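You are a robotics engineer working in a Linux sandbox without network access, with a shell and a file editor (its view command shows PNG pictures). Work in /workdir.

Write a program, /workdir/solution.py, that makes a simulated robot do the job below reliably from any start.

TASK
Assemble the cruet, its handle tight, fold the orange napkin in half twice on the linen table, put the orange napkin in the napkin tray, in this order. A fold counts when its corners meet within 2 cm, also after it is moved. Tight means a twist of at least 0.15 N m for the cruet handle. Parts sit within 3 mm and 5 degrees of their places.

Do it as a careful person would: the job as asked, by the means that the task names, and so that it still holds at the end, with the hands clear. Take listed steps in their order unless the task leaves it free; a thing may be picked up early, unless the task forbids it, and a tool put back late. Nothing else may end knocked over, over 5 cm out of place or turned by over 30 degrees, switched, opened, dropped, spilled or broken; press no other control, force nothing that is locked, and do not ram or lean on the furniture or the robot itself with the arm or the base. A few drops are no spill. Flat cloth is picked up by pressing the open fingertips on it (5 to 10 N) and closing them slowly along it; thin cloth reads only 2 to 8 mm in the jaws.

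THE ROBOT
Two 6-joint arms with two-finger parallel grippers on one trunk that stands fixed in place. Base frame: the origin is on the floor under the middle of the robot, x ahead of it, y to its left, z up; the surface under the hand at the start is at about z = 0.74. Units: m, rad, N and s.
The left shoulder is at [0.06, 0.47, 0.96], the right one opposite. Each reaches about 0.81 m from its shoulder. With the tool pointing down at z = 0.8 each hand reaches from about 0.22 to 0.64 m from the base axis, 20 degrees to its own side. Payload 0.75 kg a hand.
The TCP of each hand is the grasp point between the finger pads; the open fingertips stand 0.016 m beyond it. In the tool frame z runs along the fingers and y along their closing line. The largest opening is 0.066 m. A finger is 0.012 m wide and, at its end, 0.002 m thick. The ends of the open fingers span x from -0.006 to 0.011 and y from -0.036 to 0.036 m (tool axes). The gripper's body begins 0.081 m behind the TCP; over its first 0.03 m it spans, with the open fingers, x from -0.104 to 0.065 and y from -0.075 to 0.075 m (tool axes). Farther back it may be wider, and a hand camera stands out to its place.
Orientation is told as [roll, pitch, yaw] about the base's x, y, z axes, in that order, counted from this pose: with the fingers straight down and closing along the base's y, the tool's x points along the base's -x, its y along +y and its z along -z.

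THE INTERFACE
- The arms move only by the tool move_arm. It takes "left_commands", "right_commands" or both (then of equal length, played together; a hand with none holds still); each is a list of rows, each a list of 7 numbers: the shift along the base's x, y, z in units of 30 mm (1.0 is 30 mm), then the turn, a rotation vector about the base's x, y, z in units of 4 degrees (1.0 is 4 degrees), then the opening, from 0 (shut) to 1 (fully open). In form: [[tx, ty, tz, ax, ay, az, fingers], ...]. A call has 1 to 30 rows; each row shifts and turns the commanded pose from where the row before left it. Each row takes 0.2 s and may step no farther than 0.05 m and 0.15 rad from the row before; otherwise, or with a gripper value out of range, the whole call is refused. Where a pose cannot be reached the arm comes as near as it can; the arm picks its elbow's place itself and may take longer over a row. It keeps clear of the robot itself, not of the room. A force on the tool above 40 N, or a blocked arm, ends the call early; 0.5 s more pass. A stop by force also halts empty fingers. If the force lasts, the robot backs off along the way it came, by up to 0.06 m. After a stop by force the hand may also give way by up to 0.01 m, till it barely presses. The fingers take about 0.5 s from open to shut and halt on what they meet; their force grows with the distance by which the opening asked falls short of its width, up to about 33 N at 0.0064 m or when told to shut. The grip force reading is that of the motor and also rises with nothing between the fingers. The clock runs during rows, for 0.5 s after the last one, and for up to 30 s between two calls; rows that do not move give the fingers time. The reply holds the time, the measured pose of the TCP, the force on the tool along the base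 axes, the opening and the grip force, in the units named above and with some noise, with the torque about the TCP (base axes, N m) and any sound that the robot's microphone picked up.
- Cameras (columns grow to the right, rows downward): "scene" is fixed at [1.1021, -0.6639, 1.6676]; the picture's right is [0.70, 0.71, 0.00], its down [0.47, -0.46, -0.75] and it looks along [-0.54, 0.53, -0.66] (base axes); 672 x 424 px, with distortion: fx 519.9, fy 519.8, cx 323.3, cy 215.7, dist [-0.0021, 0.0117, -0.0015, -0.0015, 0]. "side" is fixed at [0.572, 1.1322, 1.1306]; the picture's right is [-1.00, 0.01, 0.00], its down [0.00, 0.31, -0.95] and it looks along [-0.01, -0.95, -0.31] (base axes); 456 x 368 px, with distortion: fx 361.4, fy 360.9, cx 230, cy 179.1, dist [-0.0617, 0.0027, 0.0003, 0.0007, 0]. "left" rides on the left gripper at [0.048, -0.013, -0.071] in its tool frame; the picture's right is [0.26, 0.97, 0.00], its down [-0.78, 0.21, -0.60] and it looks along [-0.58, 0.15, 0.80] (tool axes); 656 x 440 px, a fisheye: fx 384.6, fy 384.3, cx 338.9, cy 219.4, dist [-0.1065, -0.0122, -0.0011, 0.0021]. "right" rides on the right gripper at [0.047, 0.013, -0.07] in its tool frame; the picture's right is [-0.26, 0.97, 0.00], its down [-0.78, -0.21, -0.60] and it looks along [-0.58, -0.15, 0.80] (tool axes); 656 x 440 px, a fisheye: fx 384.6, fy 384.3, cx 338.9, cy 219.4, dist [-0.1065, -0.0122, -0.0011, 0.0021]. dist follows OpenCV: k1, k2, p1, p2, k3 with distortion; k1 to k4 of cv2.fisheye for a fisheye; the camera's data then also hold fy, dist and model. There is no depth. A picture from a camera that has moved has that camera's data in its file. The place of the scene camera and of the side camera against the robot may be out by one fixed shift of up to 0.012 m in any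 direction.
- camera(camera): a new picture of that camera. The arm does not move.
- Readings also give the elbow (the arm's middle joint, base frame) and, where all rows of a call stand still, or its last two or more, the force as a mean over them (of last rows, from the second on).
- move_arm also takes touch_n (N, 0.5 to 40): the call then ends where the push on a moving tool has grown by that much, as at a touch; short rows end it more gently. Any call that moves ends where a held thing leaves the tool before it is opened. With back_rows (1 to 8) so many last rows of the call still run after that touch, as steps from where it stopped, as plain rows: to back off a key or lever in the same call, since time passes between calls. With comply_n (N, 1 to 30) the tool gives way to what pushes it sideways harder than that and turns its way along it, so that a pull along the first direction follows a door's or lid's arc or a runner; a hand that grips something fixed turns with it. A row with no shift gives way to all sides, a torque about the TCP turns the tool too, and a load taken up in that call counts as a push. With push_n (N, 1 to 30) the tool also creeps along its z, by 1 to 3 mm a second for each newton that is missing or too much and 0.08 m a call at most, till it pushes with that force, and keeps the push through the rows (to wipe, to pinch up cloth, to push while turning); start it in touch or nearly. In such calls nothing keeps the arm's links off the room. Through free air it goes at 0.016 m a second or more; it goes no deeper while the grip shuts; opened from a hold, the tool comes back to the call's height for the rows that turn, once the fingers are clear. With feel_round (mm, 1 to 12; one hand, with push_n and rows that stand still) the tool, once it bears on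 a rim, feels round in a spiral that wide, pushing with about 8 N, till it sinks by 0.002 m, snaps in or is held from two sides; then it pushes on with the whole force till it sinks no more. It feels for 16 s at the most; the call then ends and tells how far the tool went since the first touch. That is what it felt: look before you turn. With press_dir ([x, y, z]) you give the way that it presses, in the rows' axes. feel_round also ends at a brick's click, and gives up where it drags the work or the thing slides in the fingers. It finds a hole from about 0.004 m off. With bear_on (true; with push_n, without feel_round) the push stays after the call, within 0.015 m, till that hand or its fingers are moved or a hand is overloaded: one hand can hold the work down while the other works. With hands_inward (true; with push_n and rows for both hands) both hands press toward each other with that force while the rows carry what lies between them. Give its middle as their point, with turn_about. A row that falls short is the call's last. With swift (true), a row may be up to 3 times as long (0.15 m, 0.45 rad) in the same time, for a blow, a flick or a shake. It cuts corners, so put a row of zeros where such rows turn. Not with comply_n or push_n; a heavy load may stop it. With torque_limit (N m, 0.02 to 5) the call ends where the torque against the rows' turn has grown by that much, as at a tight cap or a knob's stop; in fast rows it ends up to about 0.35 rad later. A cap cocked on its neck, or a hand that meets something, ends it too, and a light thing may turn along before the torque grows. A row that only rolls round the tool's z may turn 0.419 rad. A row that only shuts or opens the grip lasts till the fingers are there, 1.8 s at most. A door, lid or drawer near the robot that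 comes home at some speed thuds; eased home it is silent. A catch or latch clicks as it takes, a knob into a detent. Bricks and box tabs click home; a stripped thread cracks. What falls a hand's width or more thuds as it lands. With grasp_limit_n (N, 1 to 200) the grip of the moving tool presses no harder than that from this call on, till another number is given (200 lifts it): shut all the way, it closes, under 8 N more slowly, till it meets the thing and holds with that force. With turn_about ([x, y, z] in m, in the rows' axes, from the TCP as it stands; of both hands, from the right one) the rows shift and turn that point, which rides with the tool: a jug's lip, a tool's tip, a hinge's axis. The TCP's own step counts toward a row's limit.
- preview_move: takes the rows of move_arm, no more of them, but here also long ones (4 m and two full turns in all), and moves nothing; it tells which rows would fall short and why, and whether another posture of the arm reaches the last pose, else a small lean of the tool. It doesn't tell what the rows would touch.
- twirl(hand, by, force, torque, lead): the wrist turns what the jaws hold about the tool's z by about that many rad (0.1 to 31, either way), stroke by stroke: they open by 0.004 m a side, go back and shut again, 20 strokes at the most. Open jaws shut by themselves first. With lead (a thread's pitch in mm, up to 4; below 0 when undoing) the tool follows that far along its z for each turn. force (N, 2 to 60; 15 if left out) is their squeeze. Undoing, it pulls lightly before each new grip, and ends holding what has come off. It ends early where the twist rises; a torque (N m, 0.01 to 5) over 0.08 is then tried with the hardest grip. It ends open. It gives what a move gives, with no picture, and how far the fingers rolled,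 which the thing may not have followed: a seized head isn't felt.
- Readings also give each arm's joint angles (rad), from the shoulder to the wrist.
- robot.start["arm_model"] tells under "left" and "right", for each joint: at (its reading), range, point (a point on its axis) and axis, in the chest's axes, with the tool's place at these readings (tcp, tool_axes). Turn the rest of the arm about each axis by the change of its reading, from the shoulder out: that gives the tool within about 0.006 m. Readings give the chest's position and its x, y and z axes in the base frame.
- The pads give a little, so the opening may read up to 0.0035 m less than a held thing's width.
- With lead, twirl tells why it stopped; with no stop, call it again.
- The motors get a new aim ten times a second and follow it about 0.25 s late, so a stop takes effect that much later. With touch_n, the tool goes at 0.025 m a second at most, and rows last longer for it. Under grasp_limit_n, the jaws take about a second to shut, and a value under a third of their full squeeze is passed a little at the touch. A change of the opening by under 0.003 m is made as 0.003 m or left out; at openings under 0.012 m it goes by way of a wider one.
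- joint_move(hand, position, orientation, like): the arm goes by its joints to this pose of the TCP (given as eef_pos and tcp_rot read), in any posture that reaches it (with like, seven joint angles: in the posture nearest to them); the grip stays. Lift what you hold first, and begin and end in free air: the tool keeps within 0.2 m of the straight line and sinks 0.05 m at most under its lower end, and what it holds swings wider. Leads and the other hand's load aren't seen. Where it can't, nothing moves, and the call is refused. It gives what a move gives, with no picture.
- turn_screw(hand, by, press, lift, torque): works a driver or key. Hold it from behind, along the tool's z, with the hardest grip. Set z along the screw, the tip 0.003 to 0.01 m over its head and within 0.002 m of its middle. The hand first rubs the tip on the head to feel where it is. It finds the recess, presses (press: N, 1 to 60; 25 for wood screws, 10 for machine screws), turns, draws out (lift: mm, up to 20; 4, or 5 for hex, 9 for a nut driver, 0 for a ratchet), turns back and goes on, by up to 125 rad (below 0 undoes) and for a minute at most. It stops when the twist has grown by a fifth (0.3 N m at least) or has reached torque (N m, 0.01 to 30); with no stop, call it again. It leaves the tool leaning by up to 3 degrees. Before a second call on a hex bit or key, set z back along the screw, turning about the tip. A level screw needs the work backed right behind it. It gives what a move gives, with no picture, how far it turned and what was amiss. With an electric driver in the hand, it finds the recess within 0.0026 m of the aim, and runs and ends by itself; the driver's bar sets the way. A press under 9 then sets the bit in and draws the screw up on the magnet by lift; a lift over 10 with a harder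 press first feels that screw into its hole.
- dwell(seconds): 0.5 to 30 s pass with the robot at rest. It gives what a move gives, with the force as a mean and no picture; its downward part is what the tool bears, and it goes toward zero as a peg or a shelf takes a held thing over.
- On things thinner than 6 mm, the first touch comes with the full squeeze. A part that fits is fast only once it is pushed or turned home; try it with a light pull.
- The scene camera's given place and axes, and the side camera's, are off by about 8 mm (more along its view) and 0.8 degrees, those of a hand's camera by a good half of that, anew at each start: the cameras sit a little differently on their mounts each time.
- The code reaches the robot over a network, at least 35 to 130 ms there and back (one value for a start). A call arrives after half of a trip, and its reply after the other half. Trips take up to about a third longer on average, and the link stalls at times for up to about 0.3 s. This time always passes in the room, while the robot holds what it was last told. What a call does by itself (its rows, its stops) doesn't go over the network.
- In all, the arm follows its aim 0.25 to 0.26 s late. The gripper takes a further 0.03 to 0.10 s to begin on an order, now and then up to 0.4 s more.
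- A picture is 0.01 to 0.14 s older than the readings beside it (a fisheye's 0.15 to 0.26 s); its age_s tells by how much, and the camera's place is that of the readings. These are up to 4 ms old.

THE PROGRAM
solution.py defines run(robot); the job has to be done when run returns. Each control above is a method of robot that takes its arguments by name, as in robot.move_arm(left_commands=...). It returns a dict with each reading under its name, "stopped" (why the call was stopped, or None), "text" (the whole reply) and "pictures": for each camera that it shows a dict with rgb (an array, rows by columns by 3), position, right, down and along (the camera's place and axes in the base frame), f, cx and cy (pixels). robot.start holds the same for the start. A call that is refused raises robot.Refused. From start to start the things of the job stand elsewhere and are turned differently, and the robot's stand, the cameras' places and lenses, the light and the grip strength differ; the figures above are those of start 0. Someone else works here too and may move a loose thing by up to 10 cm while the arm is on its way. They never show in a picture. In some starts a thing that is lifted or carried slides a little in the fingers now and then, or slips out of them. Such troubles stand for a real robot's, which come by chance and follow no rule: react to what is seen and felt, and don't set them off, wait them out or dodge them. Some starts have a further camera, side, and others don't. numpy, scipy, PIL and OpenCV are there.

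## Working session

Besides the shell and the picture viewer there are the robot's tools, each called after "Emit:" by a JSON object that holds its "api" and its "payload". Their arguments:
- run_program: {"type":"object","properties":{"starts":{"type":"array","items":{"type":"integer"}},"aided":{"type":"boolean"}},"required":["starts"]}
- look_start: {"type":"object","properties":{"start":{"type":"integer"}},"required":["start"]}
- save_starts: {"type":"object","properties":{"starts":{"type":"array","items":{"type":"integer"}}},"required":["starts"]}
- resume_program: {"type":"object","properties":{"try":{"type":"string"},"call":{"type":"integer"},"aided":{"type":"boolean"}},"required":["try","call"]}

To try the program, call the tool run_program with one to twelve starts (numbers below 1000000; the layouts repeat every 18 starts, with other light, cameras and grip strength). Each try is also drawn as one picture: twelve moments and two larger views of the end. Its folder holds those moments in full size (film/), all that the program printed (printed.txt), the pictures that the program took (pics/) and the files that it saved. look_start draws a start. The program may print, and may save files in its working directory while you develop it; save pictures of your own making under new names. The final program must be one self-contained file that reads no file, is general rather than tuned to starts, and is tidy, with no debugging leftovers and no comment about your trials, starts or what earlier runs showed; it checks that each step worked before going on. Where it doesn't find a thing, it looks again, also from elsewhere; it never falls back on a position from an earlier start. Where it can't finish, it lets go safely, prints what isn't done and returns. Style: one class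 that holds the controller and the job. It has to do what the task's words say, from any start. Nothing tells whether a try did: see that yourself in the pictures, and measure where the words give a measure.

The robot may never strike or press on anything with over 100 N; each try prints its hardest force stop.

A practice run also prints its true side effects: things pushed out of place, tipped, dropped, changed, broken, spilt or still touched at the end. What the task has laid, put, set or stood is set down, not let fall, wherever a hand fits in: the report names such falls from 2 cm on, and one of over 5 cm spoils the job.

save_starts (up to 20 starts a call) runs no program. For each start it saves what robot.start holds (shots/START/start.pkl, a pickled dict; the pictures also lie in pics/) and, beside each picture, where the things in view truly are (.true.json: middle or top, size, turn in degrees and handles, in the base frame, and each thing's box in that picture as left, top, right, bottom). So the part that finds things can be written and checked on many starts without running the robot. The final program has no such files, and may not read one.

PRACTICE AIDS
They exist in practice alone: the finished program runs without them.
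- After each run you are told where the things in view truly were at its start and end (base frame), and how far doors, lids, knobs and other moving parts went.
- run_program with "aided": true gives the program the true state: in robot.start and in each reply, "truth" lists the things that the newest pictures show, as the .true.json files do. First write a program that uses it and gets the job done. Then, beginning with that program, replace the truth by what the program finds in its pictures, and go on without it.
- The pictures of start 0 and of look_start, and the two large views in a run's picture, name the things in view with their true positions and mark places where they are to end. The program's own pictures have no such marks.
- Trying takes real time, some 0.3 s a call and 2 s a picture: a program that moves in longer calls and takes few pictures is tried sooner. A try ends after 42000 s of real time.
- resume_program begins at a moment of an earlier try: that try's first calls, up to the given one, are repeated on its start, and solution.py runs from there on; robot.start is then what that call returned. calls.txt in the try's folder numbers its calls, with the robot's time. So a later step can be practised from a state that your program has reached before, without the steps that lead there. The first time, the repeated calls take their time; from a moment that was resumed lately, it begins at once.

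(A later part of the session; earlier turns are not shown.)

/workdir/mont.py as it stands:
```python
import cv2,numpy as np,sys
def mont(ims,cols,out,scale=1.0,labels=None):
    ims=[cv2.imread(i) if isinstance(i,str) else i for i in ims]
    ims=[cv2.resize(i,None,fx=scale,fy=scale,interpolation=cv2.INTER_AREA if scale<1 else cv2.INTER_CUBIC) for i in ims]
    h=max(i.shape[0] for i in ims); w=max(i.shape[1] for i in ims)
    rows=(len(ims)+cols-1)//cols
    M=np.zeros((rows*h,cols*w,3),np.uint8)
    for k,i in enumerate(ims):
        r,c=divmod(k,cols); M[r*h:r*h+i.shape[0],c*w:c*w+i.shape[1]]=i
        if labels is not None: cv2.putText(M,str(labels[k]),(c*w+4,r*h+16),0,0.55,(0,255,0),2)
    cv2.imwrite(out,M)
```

View /workdir/tmp/a.png

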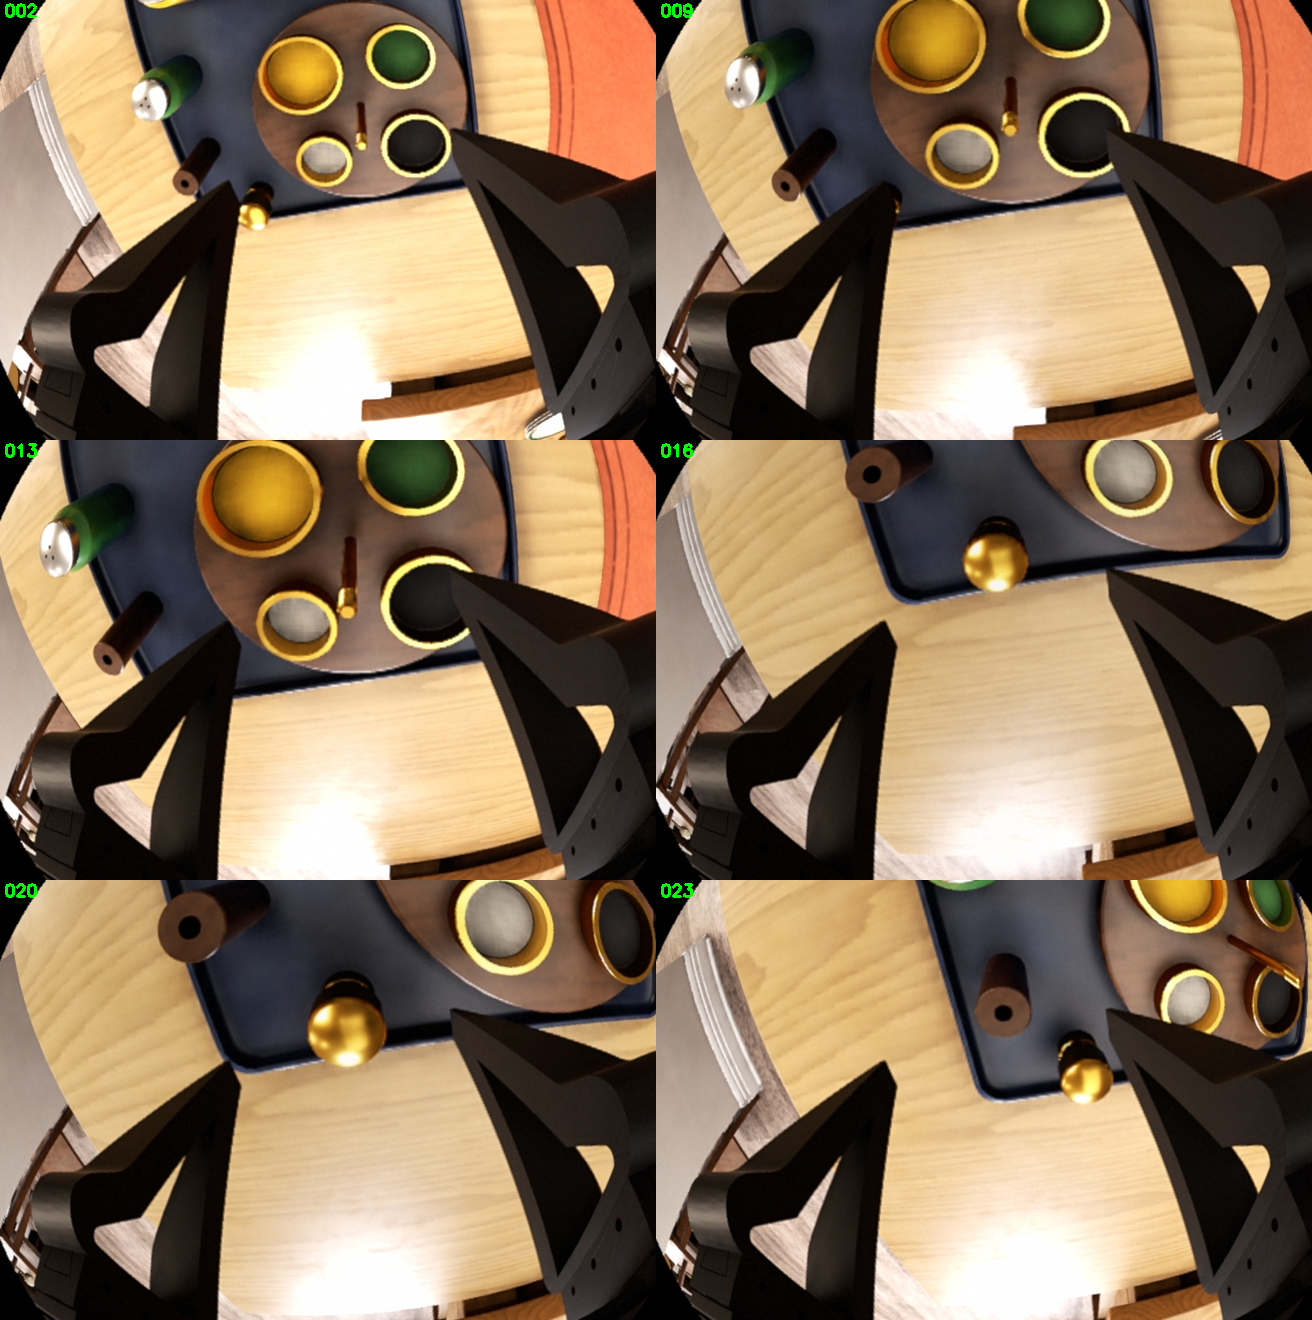

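View /workdir/tmp/b.png

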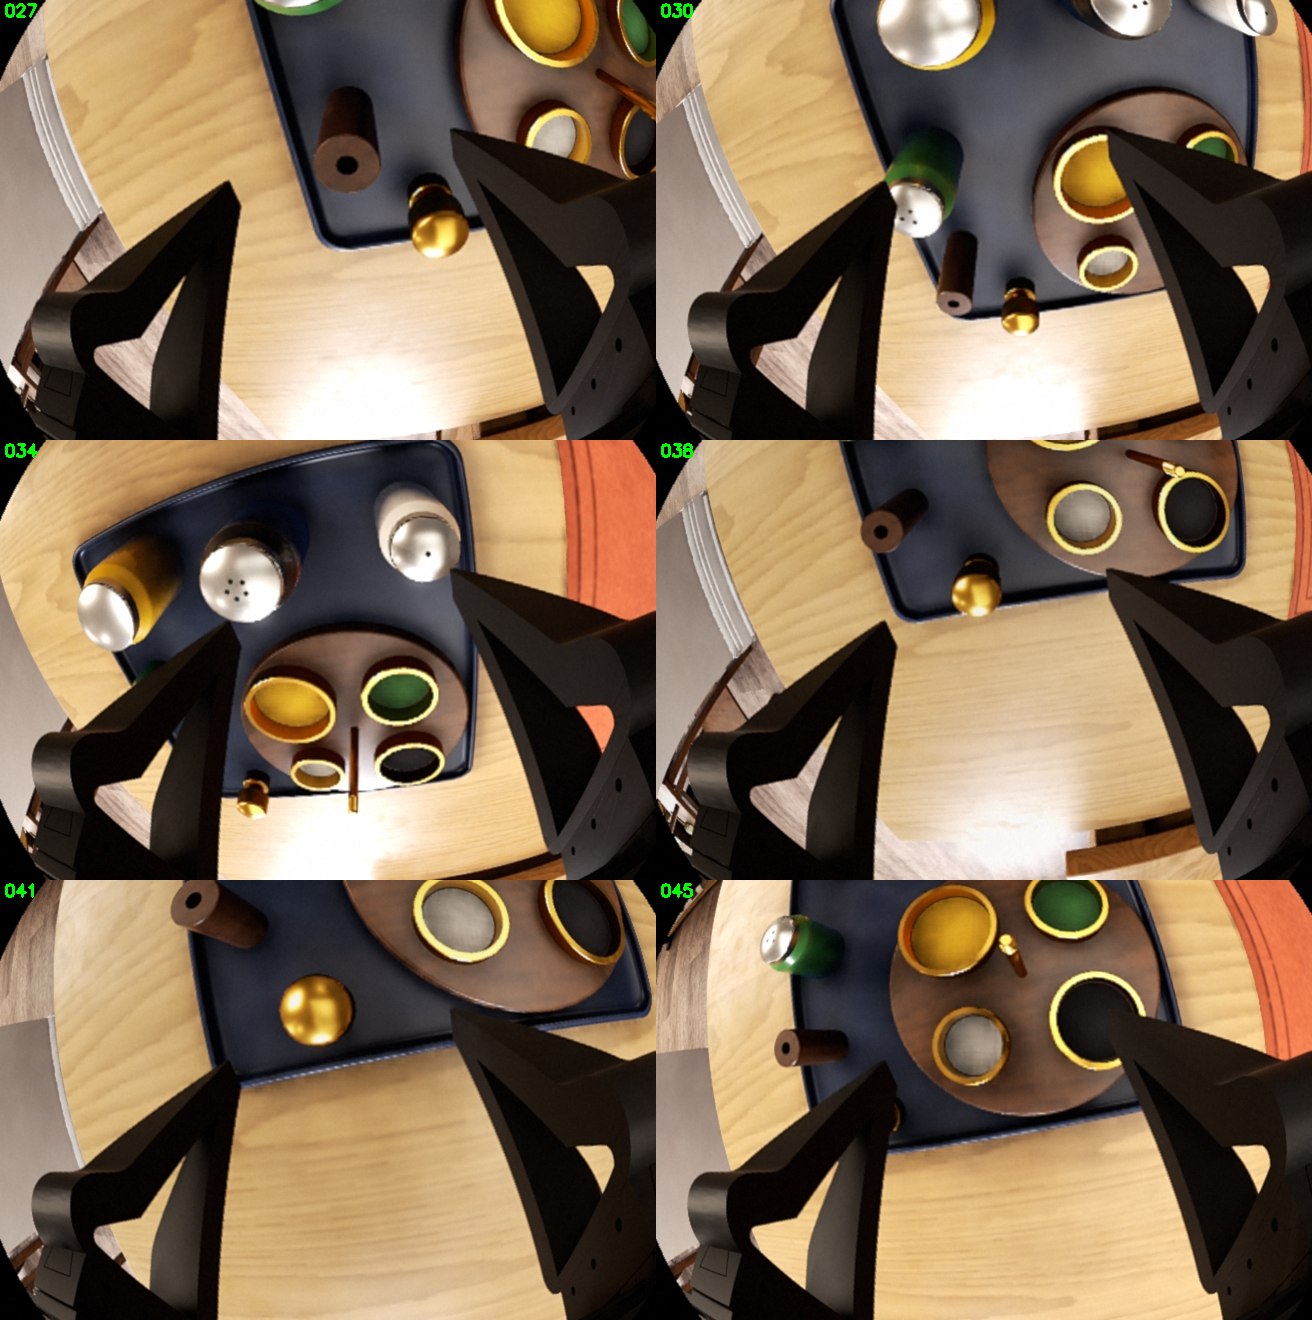

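```bash
cd /workdir; python3 -c "
from mont import *
def crop(n,x,y,w,h,s):
    im=cv2.imread(f'runs/002_start0/pics/{n:03d}_right.png')[y:y+h,x:x+w]
    im=(255*(im/255.)**0.6).astype(np.uint8)
    return cv2.resize(im,None,fx=s,fy=s,interpolation=cv2.INTER_CUBIC)
mont([crop(30,330,268,72,80,6),crop(34,218,318,72,80,6),crop(27,385,160,108,120,4),crop(13,298,80,108,120,4),crop(34,300,270,108,120,4),crop(34,60,90,144,160,3)],3,'tmp/a.png')
"
```

```text
(no output)
```

View /workdir/tmp/a.png

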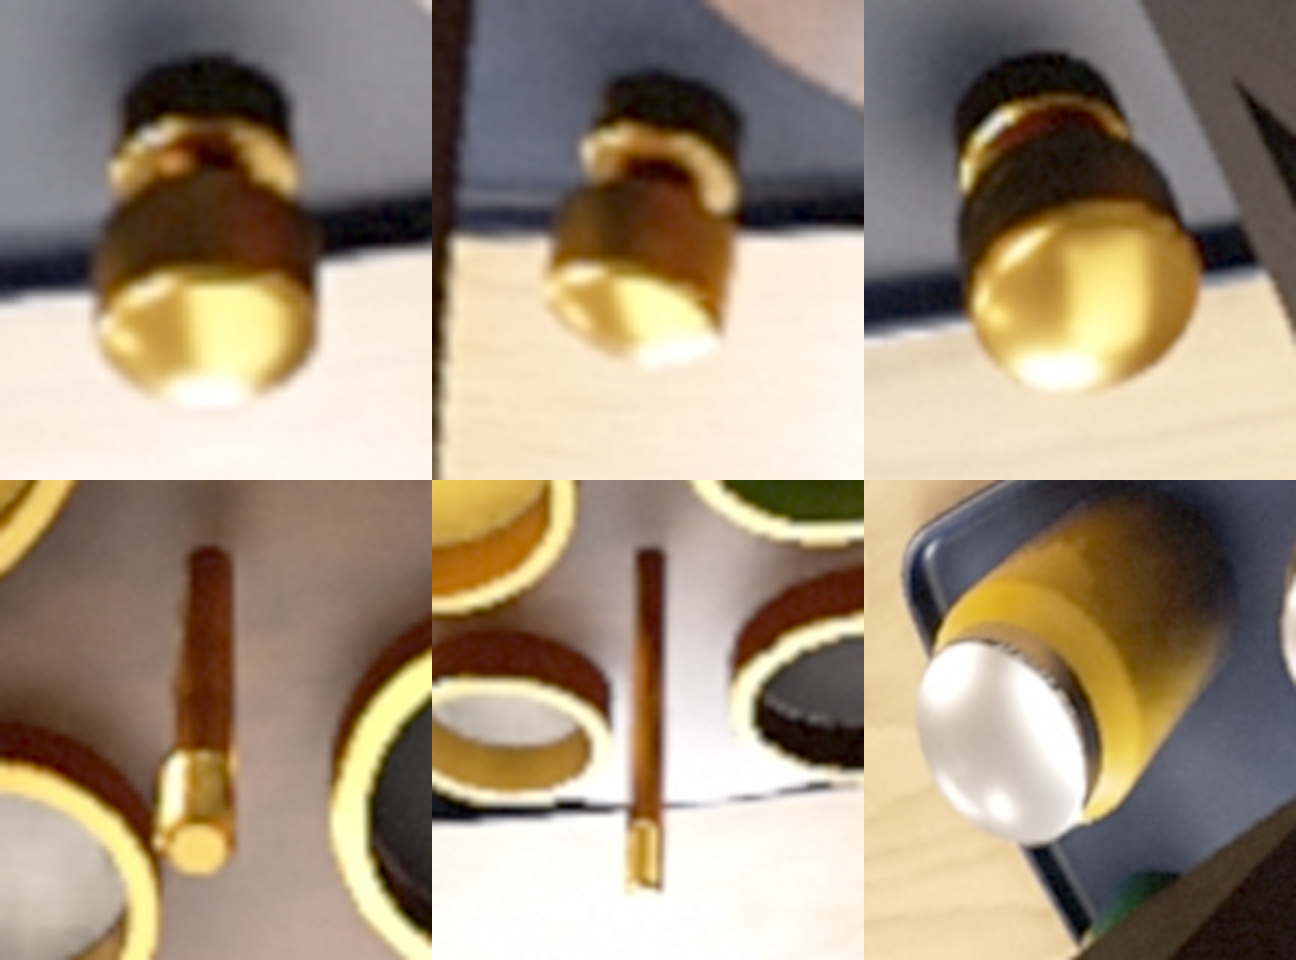

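```bash
cd /workdir; mkdir -p dev; cat > dev/rec.py <<'E'
"""dev-only recorder around robot"""
import pickle, time, numpy as np
class Rec:
    def __init__(s,robot):
        s._r=robot; s.start=robot.start; s.Refused=robot.Refused; s.f=open('log.pkl','wb'); s.n=0
        s.truth=robot.start.get('truth'); s._d(('start',{},robot.start))
    def _d(s,x):
        pickle.dump(x,s.f); s.f.flush()
    def note(s,k,v=None): s._d(('note',{'k':k},v))
    def true(s,name):
        for t in s.truth or []:
            if t['name']==name and 'centre' in t: return t
    def __getattr__(s,name):
        fn=getattr(s._r,name)
        def call(**kw):
            r=fn(**kw); s.n+=1
            if r.get('truth'): s.truth=r['truth']
            q={k:v for k,v in r.items() if k!='arm_model'}; q['n']=s.n
            if q.get('pictures'):
                import cv2
                q['pictures']={c:dict(p,rgb=cv2.imencode('.png',p['rgb'])[1]) for c,p in q['pictures'].items()}
            s._d((name,kw,q)); return r
        return call
def load(path):
    import cv2,glob,os
    if isinstance(path,int): path=glob.glob(f'/workdir/runs/{path:03d}_*')[0]
    out=[]
    with open(os.path.join(path,'log.pkl'),'rb') as f:
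        while True:
            try: x=pickle.load(f)
            except Exception: break
            if x[0]!='note':
                for p in (x[2].get('pictures') or {}).values():
                    if p['rgb'].ndim<3: p['rgb']=cv2.imdecode(p['rgb'],1)
            out.append(x)
    return out
def shots(path,cam=None):
    """(picture, last readings, truth, call number, camera)"""
    last=None; out=[]
    for name,kw,r in load(path):
        if name=='note': continue
        if 't' in r and 'right_eef_pos' in r: last=r
        for c,p in (r.get('pictures') or {}).items():
            if cam is None or c==cam: out.append(dict(pic=p,read=last,truth=r.get('truth'),n=r.get('n',0),cam=c))
    return out
E
cat > solution.py <<'E'
import numpy as np, os, pickle, time, sys
sys.path.insert(0,'/workdir/dev')
from rec import Rec
from scipy.spatial.transform import Rotation as Ro
def run(robot):
    robot=Rec(robot)
    cmd={h:[np.array(robot.start[h+'_eef_pos']),Ro.from_euler('xyz',robot.start[h+'_tcp_rot'])] for h in ('left','right')}
    def go(h,p,rpy,g=1,extra=1):
        p0,q0=cmd[h]; q=Ro.from_euler('xyz',rpy)
        d=np.array(p)-p0; w=(q*q0.inv()).as_rotvec()
        n=int(max(1,np.ceil(np.linalg.norm(d)/0.025),np.ceil(np.linalg.norm(w)/0.12)))
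        rows=[list(d/n/0.03)+list(np.degrees(w)/n/4)+[g]]*n+[[0]*6+[g]]*extra
        r=robot.move_arm(**{h+'_commands':rows}); cmd[h]=[np.array(p),q]
        print('go',np.round(p,3),rpy,'err',np.round((r[h+'_eef_pos']-np.array(p))*1000,1),np.round(r[h+'_tcp_rot']-np.array(rpy),3),r[h+'_wrist_force'],r['stopped'])
        return r
    L=[([0.44,-0.324,0.90],[0,0,0]),([0.46,-0.324,0.87],[0,0,0])]
    L+=[([0.489,-0.324,0.88],[0,0,a]) for a in (0,0.6,1.2,1.8,2.4,1.2,0,-0.6,-1.2,-1.8,-2.4,-1.2,0)]
    L+=[([0.42,-0.324,0.86],[0,-0.4,0]),([0.47,-0.324,0.88],[0,0.4,0]),([0.45,-0.324,0.89],[0.4,0,0]),([0.45,-0.324,0.89],[-0.4,0,0]),([0.42,-0.38,0.88],[0,0,0]),([0.36,-0.38,0.92],[0,0,0]),([0.33,-0.34,0.86],[0,0,0]),([0.28,-0.34,0.86],[0,0,0]),([0.28,-0.34,0.81],[0,-0.3,0]),([0.28,-0.42,0.80],[0,-0.3,0]),([0.3,-0.45,0.9],[0,0,0]),([0.50,-0.51,0.9],[0,0,1.57]),([0.52,-0.51,0.80],[0,-0.5,1.57]),([0.55,-0.49,0.78],[0,-0.8,1.57]),([0.55,-0.51,0.9],[0,0,1.57]),([0.43,-0.36,1.0],[0,0,0]),([0.4,-0.2,1.0],[0,0,0])]
    for p,rpy in L:
        go('right',p,rpy); robot.camera(camera='right')
    go('left',[0.35,0.3,1.0],[0,0,0])
    for g in [1,0.7,0.4,0.2,0.0]:
        r=go('right',[0.38,-0.0,0.85],[0,0,0],g,5);robot.camera(camera='right')
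    robot.camera(camera='side')
    # small-step behaviour
    p=np.array([0.489,-0.324,0.9]); go('right',[0.4,0,0.9],[0,0,0]);go('right',p,[0,0,0])
    for ax in range(3):
        for s in [1]*5+[-1]*10+[1]*5:
            p=p.copy(); p[ax]+=s*0.002; go('right',p,[0,0,0],extra=0)
E
```

```text
(no output)
```

Emit:
{"api": "run_program", "payload": {"starts": [0,4,8,11], "aided": true}}

```text
start 0: the program ran to its end; ended at 138 s after 138 calls; force stops 0; side effects: none; picture: runs/003_start0/film.png
truly, at the start (base frame, m): salt pot middle [0.355, -0.272, 0.775], turned -90.0 degrees; pepper pot middle [0.355, -0.342, 0.775], turned -90.0 degrees; oregano pot middle [0.433, -0.45, 0.775], turned -90.0 degrees; mustard pot middle [0.352, -0.418, 0.775], turned -90.0 degrees; cruet column middle [0.5, -0.45, 0.771], turned -90.0 degrees; cruet handle middle [0.55, -0.42, 0.764], turned -90.0 degrees; orange napkin middle [0.452, 0.001, 0.741], its own corners [[0.273, 0.178, 0.741], [0.278, -0.178, 0.741], [0.629, -0.172, 0.741], [0.625, 0.174, 0.741]], 98% lying open; linen table top [0.545, -0.02, 0.74], turned -90.0 degrees; napkin tray top [0.445, 0.32, 0.745], turned -90.0 degrees; cruet tray middle [0.445, -0.36, 0.746], turned -90.0 degrees; cruet stand middle [0.489, -0.324, 0.783], turned -90.0 degrees; napkin tray middle [0.445, 0.32, 0.755], turned -90.0 degrees
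truly, at the end (base frame, m): salt pot middle [0.355, -0.272, 0.775], turned -90.0 degrees; pepper pot middle [0.355, -0.342, 0.775], turned -90.0 degrees; oregano pot middle [0.433, -0.45, 0.775], turned -90.0 degrees; mustard pot middle [0.352, -0.418, 0.775], turned -90.0 degrees; cruet column middle [0.5, -0.45, 0.771], turned -90.0 degrees; cruet handle middle [0.55, -0.42, 0.764], turned -90.0 degrees; orange napkin middle [0.452, 0.001, 0.741], its own corners [[0.273, 0.178, 0.741], [0.278, -0.178, 0.741], [0.629, -0.172, 0.741], [0.625, 0.174, 0.741]], 98% lying open; linen table top [0.545, -0.02, 0.74], turned -90.0 degrees; napkin tray top [0.445, 0.32, 0.745], turned -90.0 degrees; cruet stand middle [0.489, -0.324, 0.783], turned -90.0 degrees; cruet tray middle [0.445, -0.36, 0.746], turned -90.0 degrees; napkin tray middle [0.445, 0.32, 0.755], turned -90.0 degrees
8, -0.5] None
go [ 0.489 -0.33   0.9  ] [0, 0, 0] err [-2.  -0.8 -8.8] [-0.002  0.017  0.   ] [3.7, 1.3, -2.0] None
go [ 0.489 -0.328  0.9  ] [0, 0, 0] err [-2.  -2.8 -8.8] [-0.002  0.017 -0.002] [2.3, -0.3, -2.7] None
go [ 0.489 -0.326  0.9  ] [0, 0, 0] err [-2.5 -3.1 -8.9] [-0.001  0.018 -0.004] [1.9, -0.6, -2.6] None
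go [ 0.489 -0.324  0.9  ] [0, 0, 0] err [-3.4 -4.1 -8.9] [-0.001  0.019 -0.003] [-5.0, -2.1, -4.0] None
go [ 0.489 -0.324  0.902] [0, 0, 0] err [ -3.4  -4.  -10. ] [-0.003  0.021 -0.003] [-4.1, -2.8, -3.4] None
go [ 0.489 -0.324  0.904] [0, 0, 0] err [ -2.8  -2.9 -10.2] [-0.003  0.021 -0.003] [-4.5, -3.6, -4.7] None
go [ 0.489 -0.324  0.906] [0, 0, 0] err [ -3.   -2.9 -11.4] [-0.004  0.023 -0.003] [-2.0, -1.7, -4.9] None
go [ 0.489 -0.324  0.908] [0, 0, 0] err [ -2.8  -3.1 -12. ] [-0.005  0.024 -0.003] [-3.4, -1.1, -4.2] None
go [ 0.489 -0.324  0.91 ] [0, 0, 0] err [ -4.   -3.5 -14.1] [-0.006  0.028 -0.004] [1.0, -0.5, -5.1] None
go [ 0.489 -0.324  0.908] [0, 0, 0] err [ -3.9  -3.4 -12.1] [-0.006  0.028 -0.004] [1.2, -0.2, -2.8] None
go [ 0.489 -0.324  0.906] [0, 0, 0] err [ -2.2  -2.9 -10. ] [-0.004  0.021 -0.004] [4.4, 0.5, -2.7] None
go [ 0.489 -0.324  0.904] [0, 0, 0] err [-1.2 -2.6 -8. ] [-0.002  0.018 -0.004] [1.4, -0.4, -1.5] None
go [ 0.489 -0.324  0.902] [0, 0, 0] err [-0.2 -1.9 -6.1] [ 0.     0.01  -0.004] [3.9, 0.1, 0.4] None
go [ 0.489 -0.324  0.9  ] [0, 0, 0] err [ 0.7 -1.6 -4.7] [ 0.002  0.007 -0.004] [8.2, 0.9, 0.9] None
go [ 0.489 -0.324  0.898] [0, 0, 0] err [ 1.2 -1.4 -2.9] [ 0.002  0.003 -0.004] [7.5, 0.6, 2.1] None
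go [ 0.489 -0.324  0.896] [0, 0, 0] err [ 0.5 -1.7 -2.4] [ 0.004  0.003 -0.004] [4.0, 0.7, 1.4] None
go [ 0.489 -0.324  0.894] [0, 0, 0] err [ 1.3 -1.3 -0.5] [ 0.004  0.    -0.004] [4.7, 0.6, 3.0] None
go [ 0.489 -0.324  0.892] [0, 0, 0] err [ 1.9 -1.   1. ] [ 0.005 -0.005 -0.003] [2.1, -0.4, 4.0] None
go [ 0.489 -0.324  0.89 ] [0, 0, 0] err [ 1.5 -1.3  1.4] [ 0.005 -0.007 -0.003] [2.4, -0.9, 3.4] None
go [ 0.489 -0.324  0.892] [0, 0, 0] err [ 1.4 -1.4 -0.7] [ 0.005 -0.005 -0.003] [2.6, -0.4, 2.4] None
go [ 0.489 -0.324  0.894] [0, 0, 0] err [ 0.3 -1.7 -2.8] [ 0.004  0.    -0.003] [-0.4, -0.6, 0.9] None
go [ 0.489 -0.324  0.896] [0, 0, 0] err [-1.2 -2.2 -4.8] [ 0.002  0.007 -0.003] [-1.9, -1.8, -0.3] None
go [ 0.489 -0.324  0.898] [0, 0, 0] err [-2.7 -2.4 -6.7] [-0.002  0.014 -0.004] [-4.7, -2.5, -2.5] None
go [ 0.489 -0.324  0.9  ] [0, 0, 0] err [-3.3 -2.8 -8.5] [-0.002  0.019 -0.003] [-5.3, -2.1, -3.3] None

start 4: the program ran to its end; ended at 130 s after 138 calls; force stops 0; side effects: none; picture: runs/003_start4/film.png
truly, at the start (base frame, m): salt pot middle [0.355, -0.272, 0.775], turned -90.0 degrees; pepper pot middle [0.355, -0.342, 0.775], turned -90.0 degrees; oregano pot middle [0.433, -0.45, 0.775], turned -90.0 degrees; mustard pot middle [0.352, -0.418, 0.775], turned -90.0 degrees; cruet column middle [0.5, -0.45, 0.771], turned -90.0 degrees; cruet handle middle [0.55, -0.42, 0.764], turned -90.0 degrees; orange napkin middle [0.414, -0.021, 0.741], its own corners [[0.21, 0.126, 0.741], [0.27, -0.225, 0.741], [0.616, -0.164, 0.741], [0.558, 0.178, 0.741]], 98% lying open; linen table top [0.545, -0.02, 0.74], turned -90.0 degrees; napkin tray top [0.445, 0.32, 0.745], turned -90.0 degrees; cruet tray middle [0.445, -0.36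, 0.746], turned -90.0 degrees; cruet stand middle [0.489, -0.324, 0.783], turned -90.0 degrees; napkin tray middle [0.445, 0.32, 0.755], turned -90.0 degrees
truly, at the end (base frame, m): salt pot middle [0.355, -0.272, 0.775], turned -90.0 degrees; pepper pot middle [0.355, -0.342, 0.775], turned -90.0 degrees; oregano pot middle [0.433, -0.45, 0.775], turned -90.0 degrees; mustard pot middle [0.352, -0.418, 0.775], turned -90.0 degrees; cruet column middle [0.5, -0.45, 0.771], turned -90.0 degrees; cruet handle middle [0.55, -0.42, 0.764], turned -90.0 degrees; orange napkin middle [0.414, -0.021, 0.741], its own corners [[0.21, 0.126, 0.741], [0.27, -0.225, 0.741], [0.616, -0.164, 0.741], [0.558, 0.178, 0.741]], 98% lying open; linen table top [0.545, -0.02, 0.74], turned -90.0 degrees; napkin tray top [0.445, 0.32, 0.745], turned -90.0 degrees; cruet stand middle [0.489, -0.324, 0.783], turned -90.0 degrees; cruet tray middle [0.445, -0.36, 0.746], turned -90.0 degrees; napkin tray middle [0.445, 0.32, 0.755], turned -90.0 degrees
err [-0.4  0.3 -6.4] [0.002 0.01  0.002] [9.1, 2.2, -0.8] None
go [ 0.489 -0.33   0.9  ] [0, 0, 0] err [-0.3 -1.8 -6.4] [0.002 0.01  0.002] [5.2, 0.4, -1.3] None
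go [ 0.489 -0.328  0.9  ] [0, 0, 0] err [-1.1 -3.5 -6.4] [0.002 0.012 0.002] [-2.4, -1.8, -2.5] None
go [ 0.489 -0.326  0.9  ] [0, 0, 0] err [-1.6 -3.  -5.9] [0.002 0.012 0.   ] [-6.0, -2.1, -1.8] None
go [ 0.489 -0.324  0.9  ] [0, 0, 0] err [-2.1 -3.2 -6. ] [0.002 0.012 0.   ] [-2.5, -0.5, -0.7] None
go [ 0.489 -0.324  0.902] [0, 0, 0] err [-2.8 -2.7 -7.6] [0.    0.016 0.   ] [-4.6, -2.6, -2.7] None
go [ 0.489 -0.324  0.904] [0, 0, 0] err [-3.7 -2.9 -9.5] [-0.002  0.019  0.   ] [-0.8, -0.2, -3.4] None
go [ 0.489 -0.324  0.906] [0, 0, 0] err [ -3.5  -2.7 -10.4] [-0.002  0.021  0.   ] [-3.3, -0.4, -4.0] None
go [ 0.489 -0.324  0.908] [0, 0, 0] err [ -3.3  -2.8 -11.6] [-0.002  0.023  0.   ] [-2.5, -1.3, -4.0] None
go [ 0.489 -0.324  0.91 ] [0, 0, 0] err [ -4.   -3.  -13.2] [-0.003  0.024  0.   ] [-0.4, -0.9, -5.2] None
go [ 0.489 -0.324  0.908] [0, 0, 0] err [ -2.7  -2.6 -10.3] [-0.002  0.023  0.   ] [-1.4, -1.4, -4.0] None
go [ 0.489 -0.324  0.906] [0, 0, 0] err [-2.1 -2.4 -8.4] [0.    0.019 0.   ] [1.6, 0.5, -1.8] None
go [ 0.489 -0.324  0.904] [0, 0, 0] err [-1.1 -2.  -6.3] [0.002 0.014 0.   ] [3.7, 0.0, -1.8] None
go [ 0.489 -0.324  0.902] [0, 0, 0] err [-0.3 -1.7 -4.3] [0.004 0.009 0.   ] [4.7, 1.2, 0.5] None
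go [ 0.489 -0.324  0.9  ] [0, 0, 0] err [ 0.9 -1.3 -2.1] [0.005 0.003 0.   ] [4.0, 0.5, 1.0] None
go [ 0.489 -0.324  0.898] [0, 0, 0] err [ 0.8 -1.6 -1.7] [0.005 0.002 0.   ] [5.3, 1.5, 1.6] None
go [ 0.489 -0.324  0.896] [0, 0, 0] err [ 1.3 -1.4  0.3] [ 0.005 -0.002  0.   ] [2.4, -0.2, 2.4] None
go [ 0.489 -0.324  0.894] [0, 0, 0] err [ 0.9 -1.4  0.7] [ 0.007 -0.003  0.   ] [1.1, 0.5, 2.6] None
go [ 0.489 -0.324  0.892] [0, 0, 0] err [ 1.7 -1.3  1.6] [ 0.007 -0.005  0.   ] [0.7, 0.0, 3.1] None
go [ 0.489 -0.324  0.89 ] [0, 0, 0] err [ 1.1 -1.2  2.5] [ 0.007 -0.005  0.   ] [1.9, -0.5, 3.2] None
go [ 0.489 -0.324  0.892] [0, 0, 0] err [ 0.6 -1.4  0. ] [ 0.007 -0.003  0.   ] [-3.2, -1.3, 2.3] None
go [ 0.489 -0.324  0.894] [0, 0, 0] err [-0.3 -1.9 -2.1] [0.005 0.002 0.   ] [-0.5, 0.1, 0.2] None
go [ 0.489 -0.324  0.896] [0, 0, 0] err [-1.7 -2.2 -4.1] [0.003 0.009 0.   ] [-3.1, -1.7, 0.1] None
go [ 0.489 -0.324  0.898] [0, 0, 0] err [-2.3 -2.5 -6. ] [0.002 0.012 0.   ] [-3.0, -0.5, -2.2] None
go [ 0.489 -0.324  0.9  ] [0, 0, 0] err [-2.8 -2.6 -8. ] [0.    0.016 0.   ] [-2.7, -2.3, -2.2] None

start 8: the program ran to its end; ended at 136 s after 138 calls; force stops 0; side effects: none; picture: runs/003_start8/film.png
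truly, at the start (base frame, m): salt pot middle [0.355, -0.272, 0.775], turned -90.0 degrees; pepper pot middle [0.355, -0.342, 0.775], turned -90.0 degrees; oregano pot middle [0.433, -0.45, 0.775], turned -90.0 degrees; mustard pot middle [0.352, -0.418, 0.775], turned -90.0 degrees; cruet column middle [0.5, -0.45, 0.771], turned -90.0 degrees; cruet handle middle [0.55, -0.42, 0.764], turned -90.0 degrees; orange napkin middle [0.472, -0.046, 0.741], its own corners [[0.296, 0.134, 0.741], [0.296, -0.222, 0.741], [0.647, -0.221, 0.741], [0.647, 0.125, 0.741]], 97% lying open; linen table top [0.545, -0.02, 0.74], turned -90.0 degrees; napkin tray top [0.445, 0.32, 0.745], turned -90.0 degrees; cruet tray middle [0.445, -0.36, 0.746], turned -90.0 degrees; cruet stand middle [0.489, -0.324, 0.783], turned -90.0 degrees; napkin tray middle [0.445, 0.32, 0.755], turned -90.0 degrees
truly, at the end (base frame, m): salt pot middle [0.355, -0.272, 0.775], turned -90.0 degrees; pepper pot middle [0.355, -0.342, 0.775], turned -90.0 degrees; oregano pot middle [0.433, -0.45, 0.775], turned -90.0 degrees; mustard pot middle [0.352, -0.418, 0.775], turned -90.0 degrees; cruet column middle [0.5, -0.45, 0.771], turned -90.0 degrees; cruet handle middle [0.55, -0.42, 0.764], turned -90.0 degrees; orange napkin middle [0.472, -0.046, 0.741], its own corners [[0.296, 0.134, 0.741], [0.296, -0.222, 0.741], [0.647, -0.221, 0.741], [0.647, 0.125, 0.741]], 97% lying open; linen table top [0.545, -0.02, 0.74], turned -90.0 degrees; napkin tray top [0.445, 0.32, 0.745], turned -90.0 degrees; cruet stand middle [0.489, -0.324, 0.783], turned -90.0 degrees; cruet tray middle [0.445, -0.36, 0.746], turned -90.0 degrees; napkin tray middle [0.445, 0.32, 0.755], turned -90.0 degrees
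7  0.   ] [9.4, 2.5, -1.1] None
go [ 0.489 -0.33   0.9  ] [0, 0, 0] err [-1.7 -2.2 -6.1] [-0.007  0.007  0.   ] [4.8, 0.4, -1.2] None
go [ 0.489 -0.328  0.9  ] [0, 0, 0] err [-2.5 -2.7 -5.9] [-0.007  0.007  0.004] [-1.7, -0.3, -2.0] None
go [ 0.489 -0.326  0.9  ] [0, 0, 0] err [-3.5 -2.8 -6. ] [-0.007  0.009  0.004] [-5.7, -2.1, -2.5] None
go [ 0.489 -0.324  0.9  ] [0, 0, 0] err [-4.  -3.4 -6.1] [-0.007  0.009  0.002] [-3.9, -2.3, -1.6] None
go [ 0.489 -0.324  0.902] [0, 0, 0] err [-3.5 -3.1 -6.5] [-0.009  0.011  0.002] [-6.0, -3.2, -2.1] None
go [ 0.489 -0.324  0.904] [0, 0, 0] err [-3.7 -3.1 -7.3] [-0.009  0.013  0.002] [-4.6, -2.1, -2.9] None
go [ 0.489 -0.324  0.906] [0, 0, 0] err [-3.3 -3.1 -8.3] [-0.009  0.014  0.001] [-2.8, -2.1, -4.0] None
go [ 0.489 -0.324  0.908] [0, 0, 0] err [-3.2 -3.1 -9.5] [-0.01   0.016  0.001] [-4.0, -1.9, -4.4] None
go [ 0.489 -0.324  0.91 ] [0, 0, 0] err [ -3.9  -3.3 -11.1] [-0.011  0.019  0.002] [-0.2, -0.9, -3.8] None
go [ 0.489 -0.324  0.908] [0, 0, 0] err [-3.6 -3.2 -9.1] [-0.01   0.017  0.002] [-0.6, -0.8, -2.3] None
go [ 0.489 -0.324  0.906] [0, 0, 0] err [-2.5 -2.9 -7. ] [-0.009  0.011  0.002] [4.7, 0.2, -1.0] None
go [ 0.489 -0.324  0.904] [0, 0, 0] err [-1.6 -2.4 -5.1] [-0.007  0.007  0.002] [3.6, 0.5, -0.2] None
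go [ 0.489 -0.324  0.902] [0, 0, 0] err [-0.7 -2.2 -3. ] [-0.005  0.002  0.002] [4.5, 0.9, 1.1] None
go [ 0.489 -0.324  0.9  ] [0, 0, 0] err [ 0.1 -1.9 -1.5] [-0.003 -0.002  0.002] [6.2, 1.8, 1.3] None
go [ 0.489 -0.324  0.898] [0, 0, 0] err [ 0.2 -1.8 -0.6] [-0.004 -0.005  0.002] [5.1, 1.2, 2.2] None
go [ 0.489 -0.324  0.896] [0, 0, 0] err [ 0.4 -1.7  0.8] [-0.002 -0.007  0.002] [3.5, 1.3, 2.1] None
go [ 0.489 -0.324  0.894] [0, 0, 0] err [ 0.4 -1.9  2. ] [-0.002 -0.009  0.002] [4.0, 0.2, 3.2] None
go [ 0.489 -0.324  0.892] [0, 0, 0] err [ 1.2 -1.5  2.6] [-0.002 -0.01   0.002] [1.8, -0.4, 4.1] None
go [ 0.489 -0.324  0.89 ] [0, 0, 0] err [ 0.5 -1.6  2.6] [-0.002 -0.01   0.002] [2.0, 0.1, 4.3] None
go [ 0.489 -0.324  0.892] [0, 0, 0] err [-0.3 -2.1 -0.1] [-0.002 -0.007  0.002] [3.3, 0.2, 2.3] None
go [ 0.489 -0.324  0.894] [0, 0, 0] err [-1.3 -2.4 -2.1] [-0.003 -0.002  0.002] [0.7, -0.5, 0.7] None
go [ 0.489 -0.324  0.896] [0, 0, 0] err [-2.1 -2.7 -3.9] [-0.005  0.002  0.002] [-1.1, -0.7, -1.0] None
go [ 0.489 -0.324  0.898] [0, 0, 0] err [-3.1 -2.9 -6.1] [-0.007  0.007  0.002] [-0.8, -1.6, -2.0] None
go [ 0.489 -0.324  0.9  ] [0, 0, 0] err [-4.6 -3.5 -7.9] [-0.009  0.014  0.002] [-2.9, -1.0, -3.9] None

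start 11: the program ran to its end; ended at 142 s after 138 calls; force stops 0; side effects: none; picture: runs/003_start11/film.png
truly, at the start (base frame, m): salt pot middle [0.405, -0.272, 0.775], turned -90.0 degrees; pepper pot middle [0.405, -0.342, 0.775], turned -90.0 degrees; oregano pot middle [0.483, -0.45, 0.775], turned -90.0 degrees; mustard pot middle [0.402, -0.418, 0.775], turned -90.0 degrees; cruet column middle [0.55, -0.45, 0.771], turned -90.0 degrees; cruet handle middle [0.6, -0.42, 0.764], turned -90.0 degrees; orange napkin middle [0.471, -0.011, 0.741], its own corners [[0.311, 0.183, 0.741], [0.28, -0.171, 0.741], [0.63, -0.201, 0.741], [0.661, 0.145, 0.741]], 98% lying open; linen table top [0.595, -0.02, 0.74], turned -90.0 degrees; napkin tray top [0.495, 0.32, 0.745], turned -90.0 degrees; cruet tray middle [0.495, -0.36, 0.746], turned -90.0 degrees; cruet stand middle [0.539, -0.324, 0.783], turned -90.0 degrees; napkin tray middle [0.495, 0.32, 0.755], turned -90.0 degrees
truly, at the end (base frame, m): salt pot middle [0.405, -0.272, 0.775], turned -90.0 degrees; pepper pot middle [0.405, -0.342, 0.775], turned -90.0 degrees; oregano pot middle [0.483, -0.45, 0.775], turned -90.0 degrees; mustard pot middle [0.402, -0.418, 0.775], turned -90.0 degrees; cruet column middle [0.55, -0.45, 0.771], turned -90.0 degrees; cruet handle middle [0.6, -0.42, 0.764], turned -90.0 degrees; orange napkin middle [0.471, -0.011, 0.741], its own corners [[0.311, 0.183, 0.741], [0.28, -0.171, 0.741], [0.63, -0.201, 0.741], [0.661, 0.145, 0.741]], 98% lying open; linen table top [0.595, -0.02, 0.74], turned -90.0 degrees; napkin tray top [0.495, 0.32, 0.745], turned -90.0 degrees; cruet stand middle [0.539, -0.324, 0.783], turned -90.0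 degrees; cruet tray middle [0.495, -0.36, 0.746], turned -90.0 degrees; napkin tray middle [0.495, 0.32, 0.755], turned -90.0 degrees
 ] [10.4, 3.1, -0.6] None
go [ 0.489 -0.33   0.9  ] [0, 0, 0] err [-0.6 -0.8 -7.2] [-0.005  0.009  0.   ] [2.6, 0.3, -1.7] None
go [ 0.489 -0.328  0.9  ] [0, 0, 0] err [-0.6 -2.7 -7.2] [-0.005  0.009  0.   ] [3.0, 0.8, -1.2] None
go [ 0.489 -0.326  0.9  ] [0, 0, 0] err [-1.6 -3.1 -6.9] [-0.005  0.012  0.   ] [0.1, -1.1, -3.0] None
go [ 0.489 -0.324  0.9  ] [0, 0, 0] err [-2.3 -3.5 -7. ] [-0.005  0.012  0.   ] [-1.3, -1.2, -2.9] None
go [ 0.489 -0.324  0.902] [0, 0, 0] err [-3.  -3.7 -8.9] [-0.007  0.017  0.   ] [-5.3, -3.0, -3.2] None
go [ 0.489 -0.324  0.904] [0, 0, 0] err [-2.5 -3.  -9.1] [-0.007  0.017  0.   ] [-5.5, -2.7, -3.8] None
go [ 0.489 -0.324  0.906] [0, 0, 0] err [ -2.9  -3.1 -11. ] [-0.009  0.019  0.   ] [-1.7, -1.6, -4.5] None
go [ 0.489 -0.324  0.908] [0, 0, 0] err [ -3.2  -3.3 -11.8] [-0.009  0.023  0.   ] [-3.0, -2.2, -4.6] None
go [ 0.489 -0.324  0.91 ] [0, 0, 0] err [ -3.1  -2.9 -12.5] [-0.011  0.024  0.   ] [-1.9, -1.9, -5.5] None
go [ 0.489 -0.324  0.908] [0, 0, 0] err [ -2.8  -2.8 -10.5] [-0.009  0.023  0.   ] [-1.1, -1.1, -2.9] None
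go [ 0.489 -0.324  0.906] [0, 0, 0] err [-1.3 -2.4 -8.5] [-0.007  0.016  0.   ] [3.8, 0.7, -1.6] None
go [ 0.489 -0.324  0.904] [0, 0, 0] err [-0.4 -2.  -6.6] [-0.005  0.012  0.   ] [2.5, -0.5, -1.7] None
go [ 0.489 -0.324  0.902] [0, 0, 0] err [ 0.5 -1.7 -4.7] [-0.004  0.007  0.   ] [5.4, 1.5, 1.0] None
go [ 0.489 -0.324  0.9  ] [0, 0, 0] err [ 1.2 -1.2 -2.7] [-0.002  0.001  0.   ] [7.2, 1.7, 1.6] None
go [ 0.489 -0.324  0.898] [0, 0, 0] err [ 1.7 -1.1 -1.2] [-0.002 -0.002  0.   ] [5.2, 2.4, 2.6] None
go [ 0.489 -0.324  0.896] [0, 0, 0] err [ 1.4 -1.3 -0.9] [-0.002 -0.002  0.   ] [5.8, 0.1, 1.4] None
go [ 0.489 -0.324  0.894] [0, 0, 0] err [ 2.  -1.4  0.9] [ 0.    -0.006  0.   ] [4.0, 1.1, 3.0] None
go [ 0.489 -0.324  0.892] [0, 0, 0] err [ 1.9 -1.4  1.6] [ 0.    -0.007  0.   ] [2.8, 0.0, 3.3] None
go [ 0.489 -0.324  0.89 ] [0, 0, 0] err [ 1.8 -1.1  2.2] [ 0.002 -0.009  0.   ] [2.4, 0.0, 4.6] None
go [ 0.489 -0.324  0.892] [0, 0, 0] err [ 1.7 -1.1  0.1] [ 0.002 -0.009  0.   ] [0.8, 0.0, 2.3] None
go [ 0.489 -0.324  0.894] [0, 0, 0] err [ 0.7 -1.7 -1.9] [ 0.    -0.003  0.   ] [-3.7, -1.8, 1.4] None
go [ 0.489 -0.324  0.896] [0, 0, 0] err [-0.2 -2.1 -3.7] [-0.002  0.     0.   ] [-3.0, -0.3, 0.2] None
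go [ 0.489 -0.324  0.898] [0, 0, 0] err [-1.2 -2.3 -5.7] [-0.003  0.005  0.   ] [-5.3, -3.2, -1.9] None
go [ 0.489 -0.324  0.9  ] [0, 0, 0] err [-2.7 -3.  -7.8] [-0.007  0.014  0.   ] [-6.7, -2.1, -3.9] None
```

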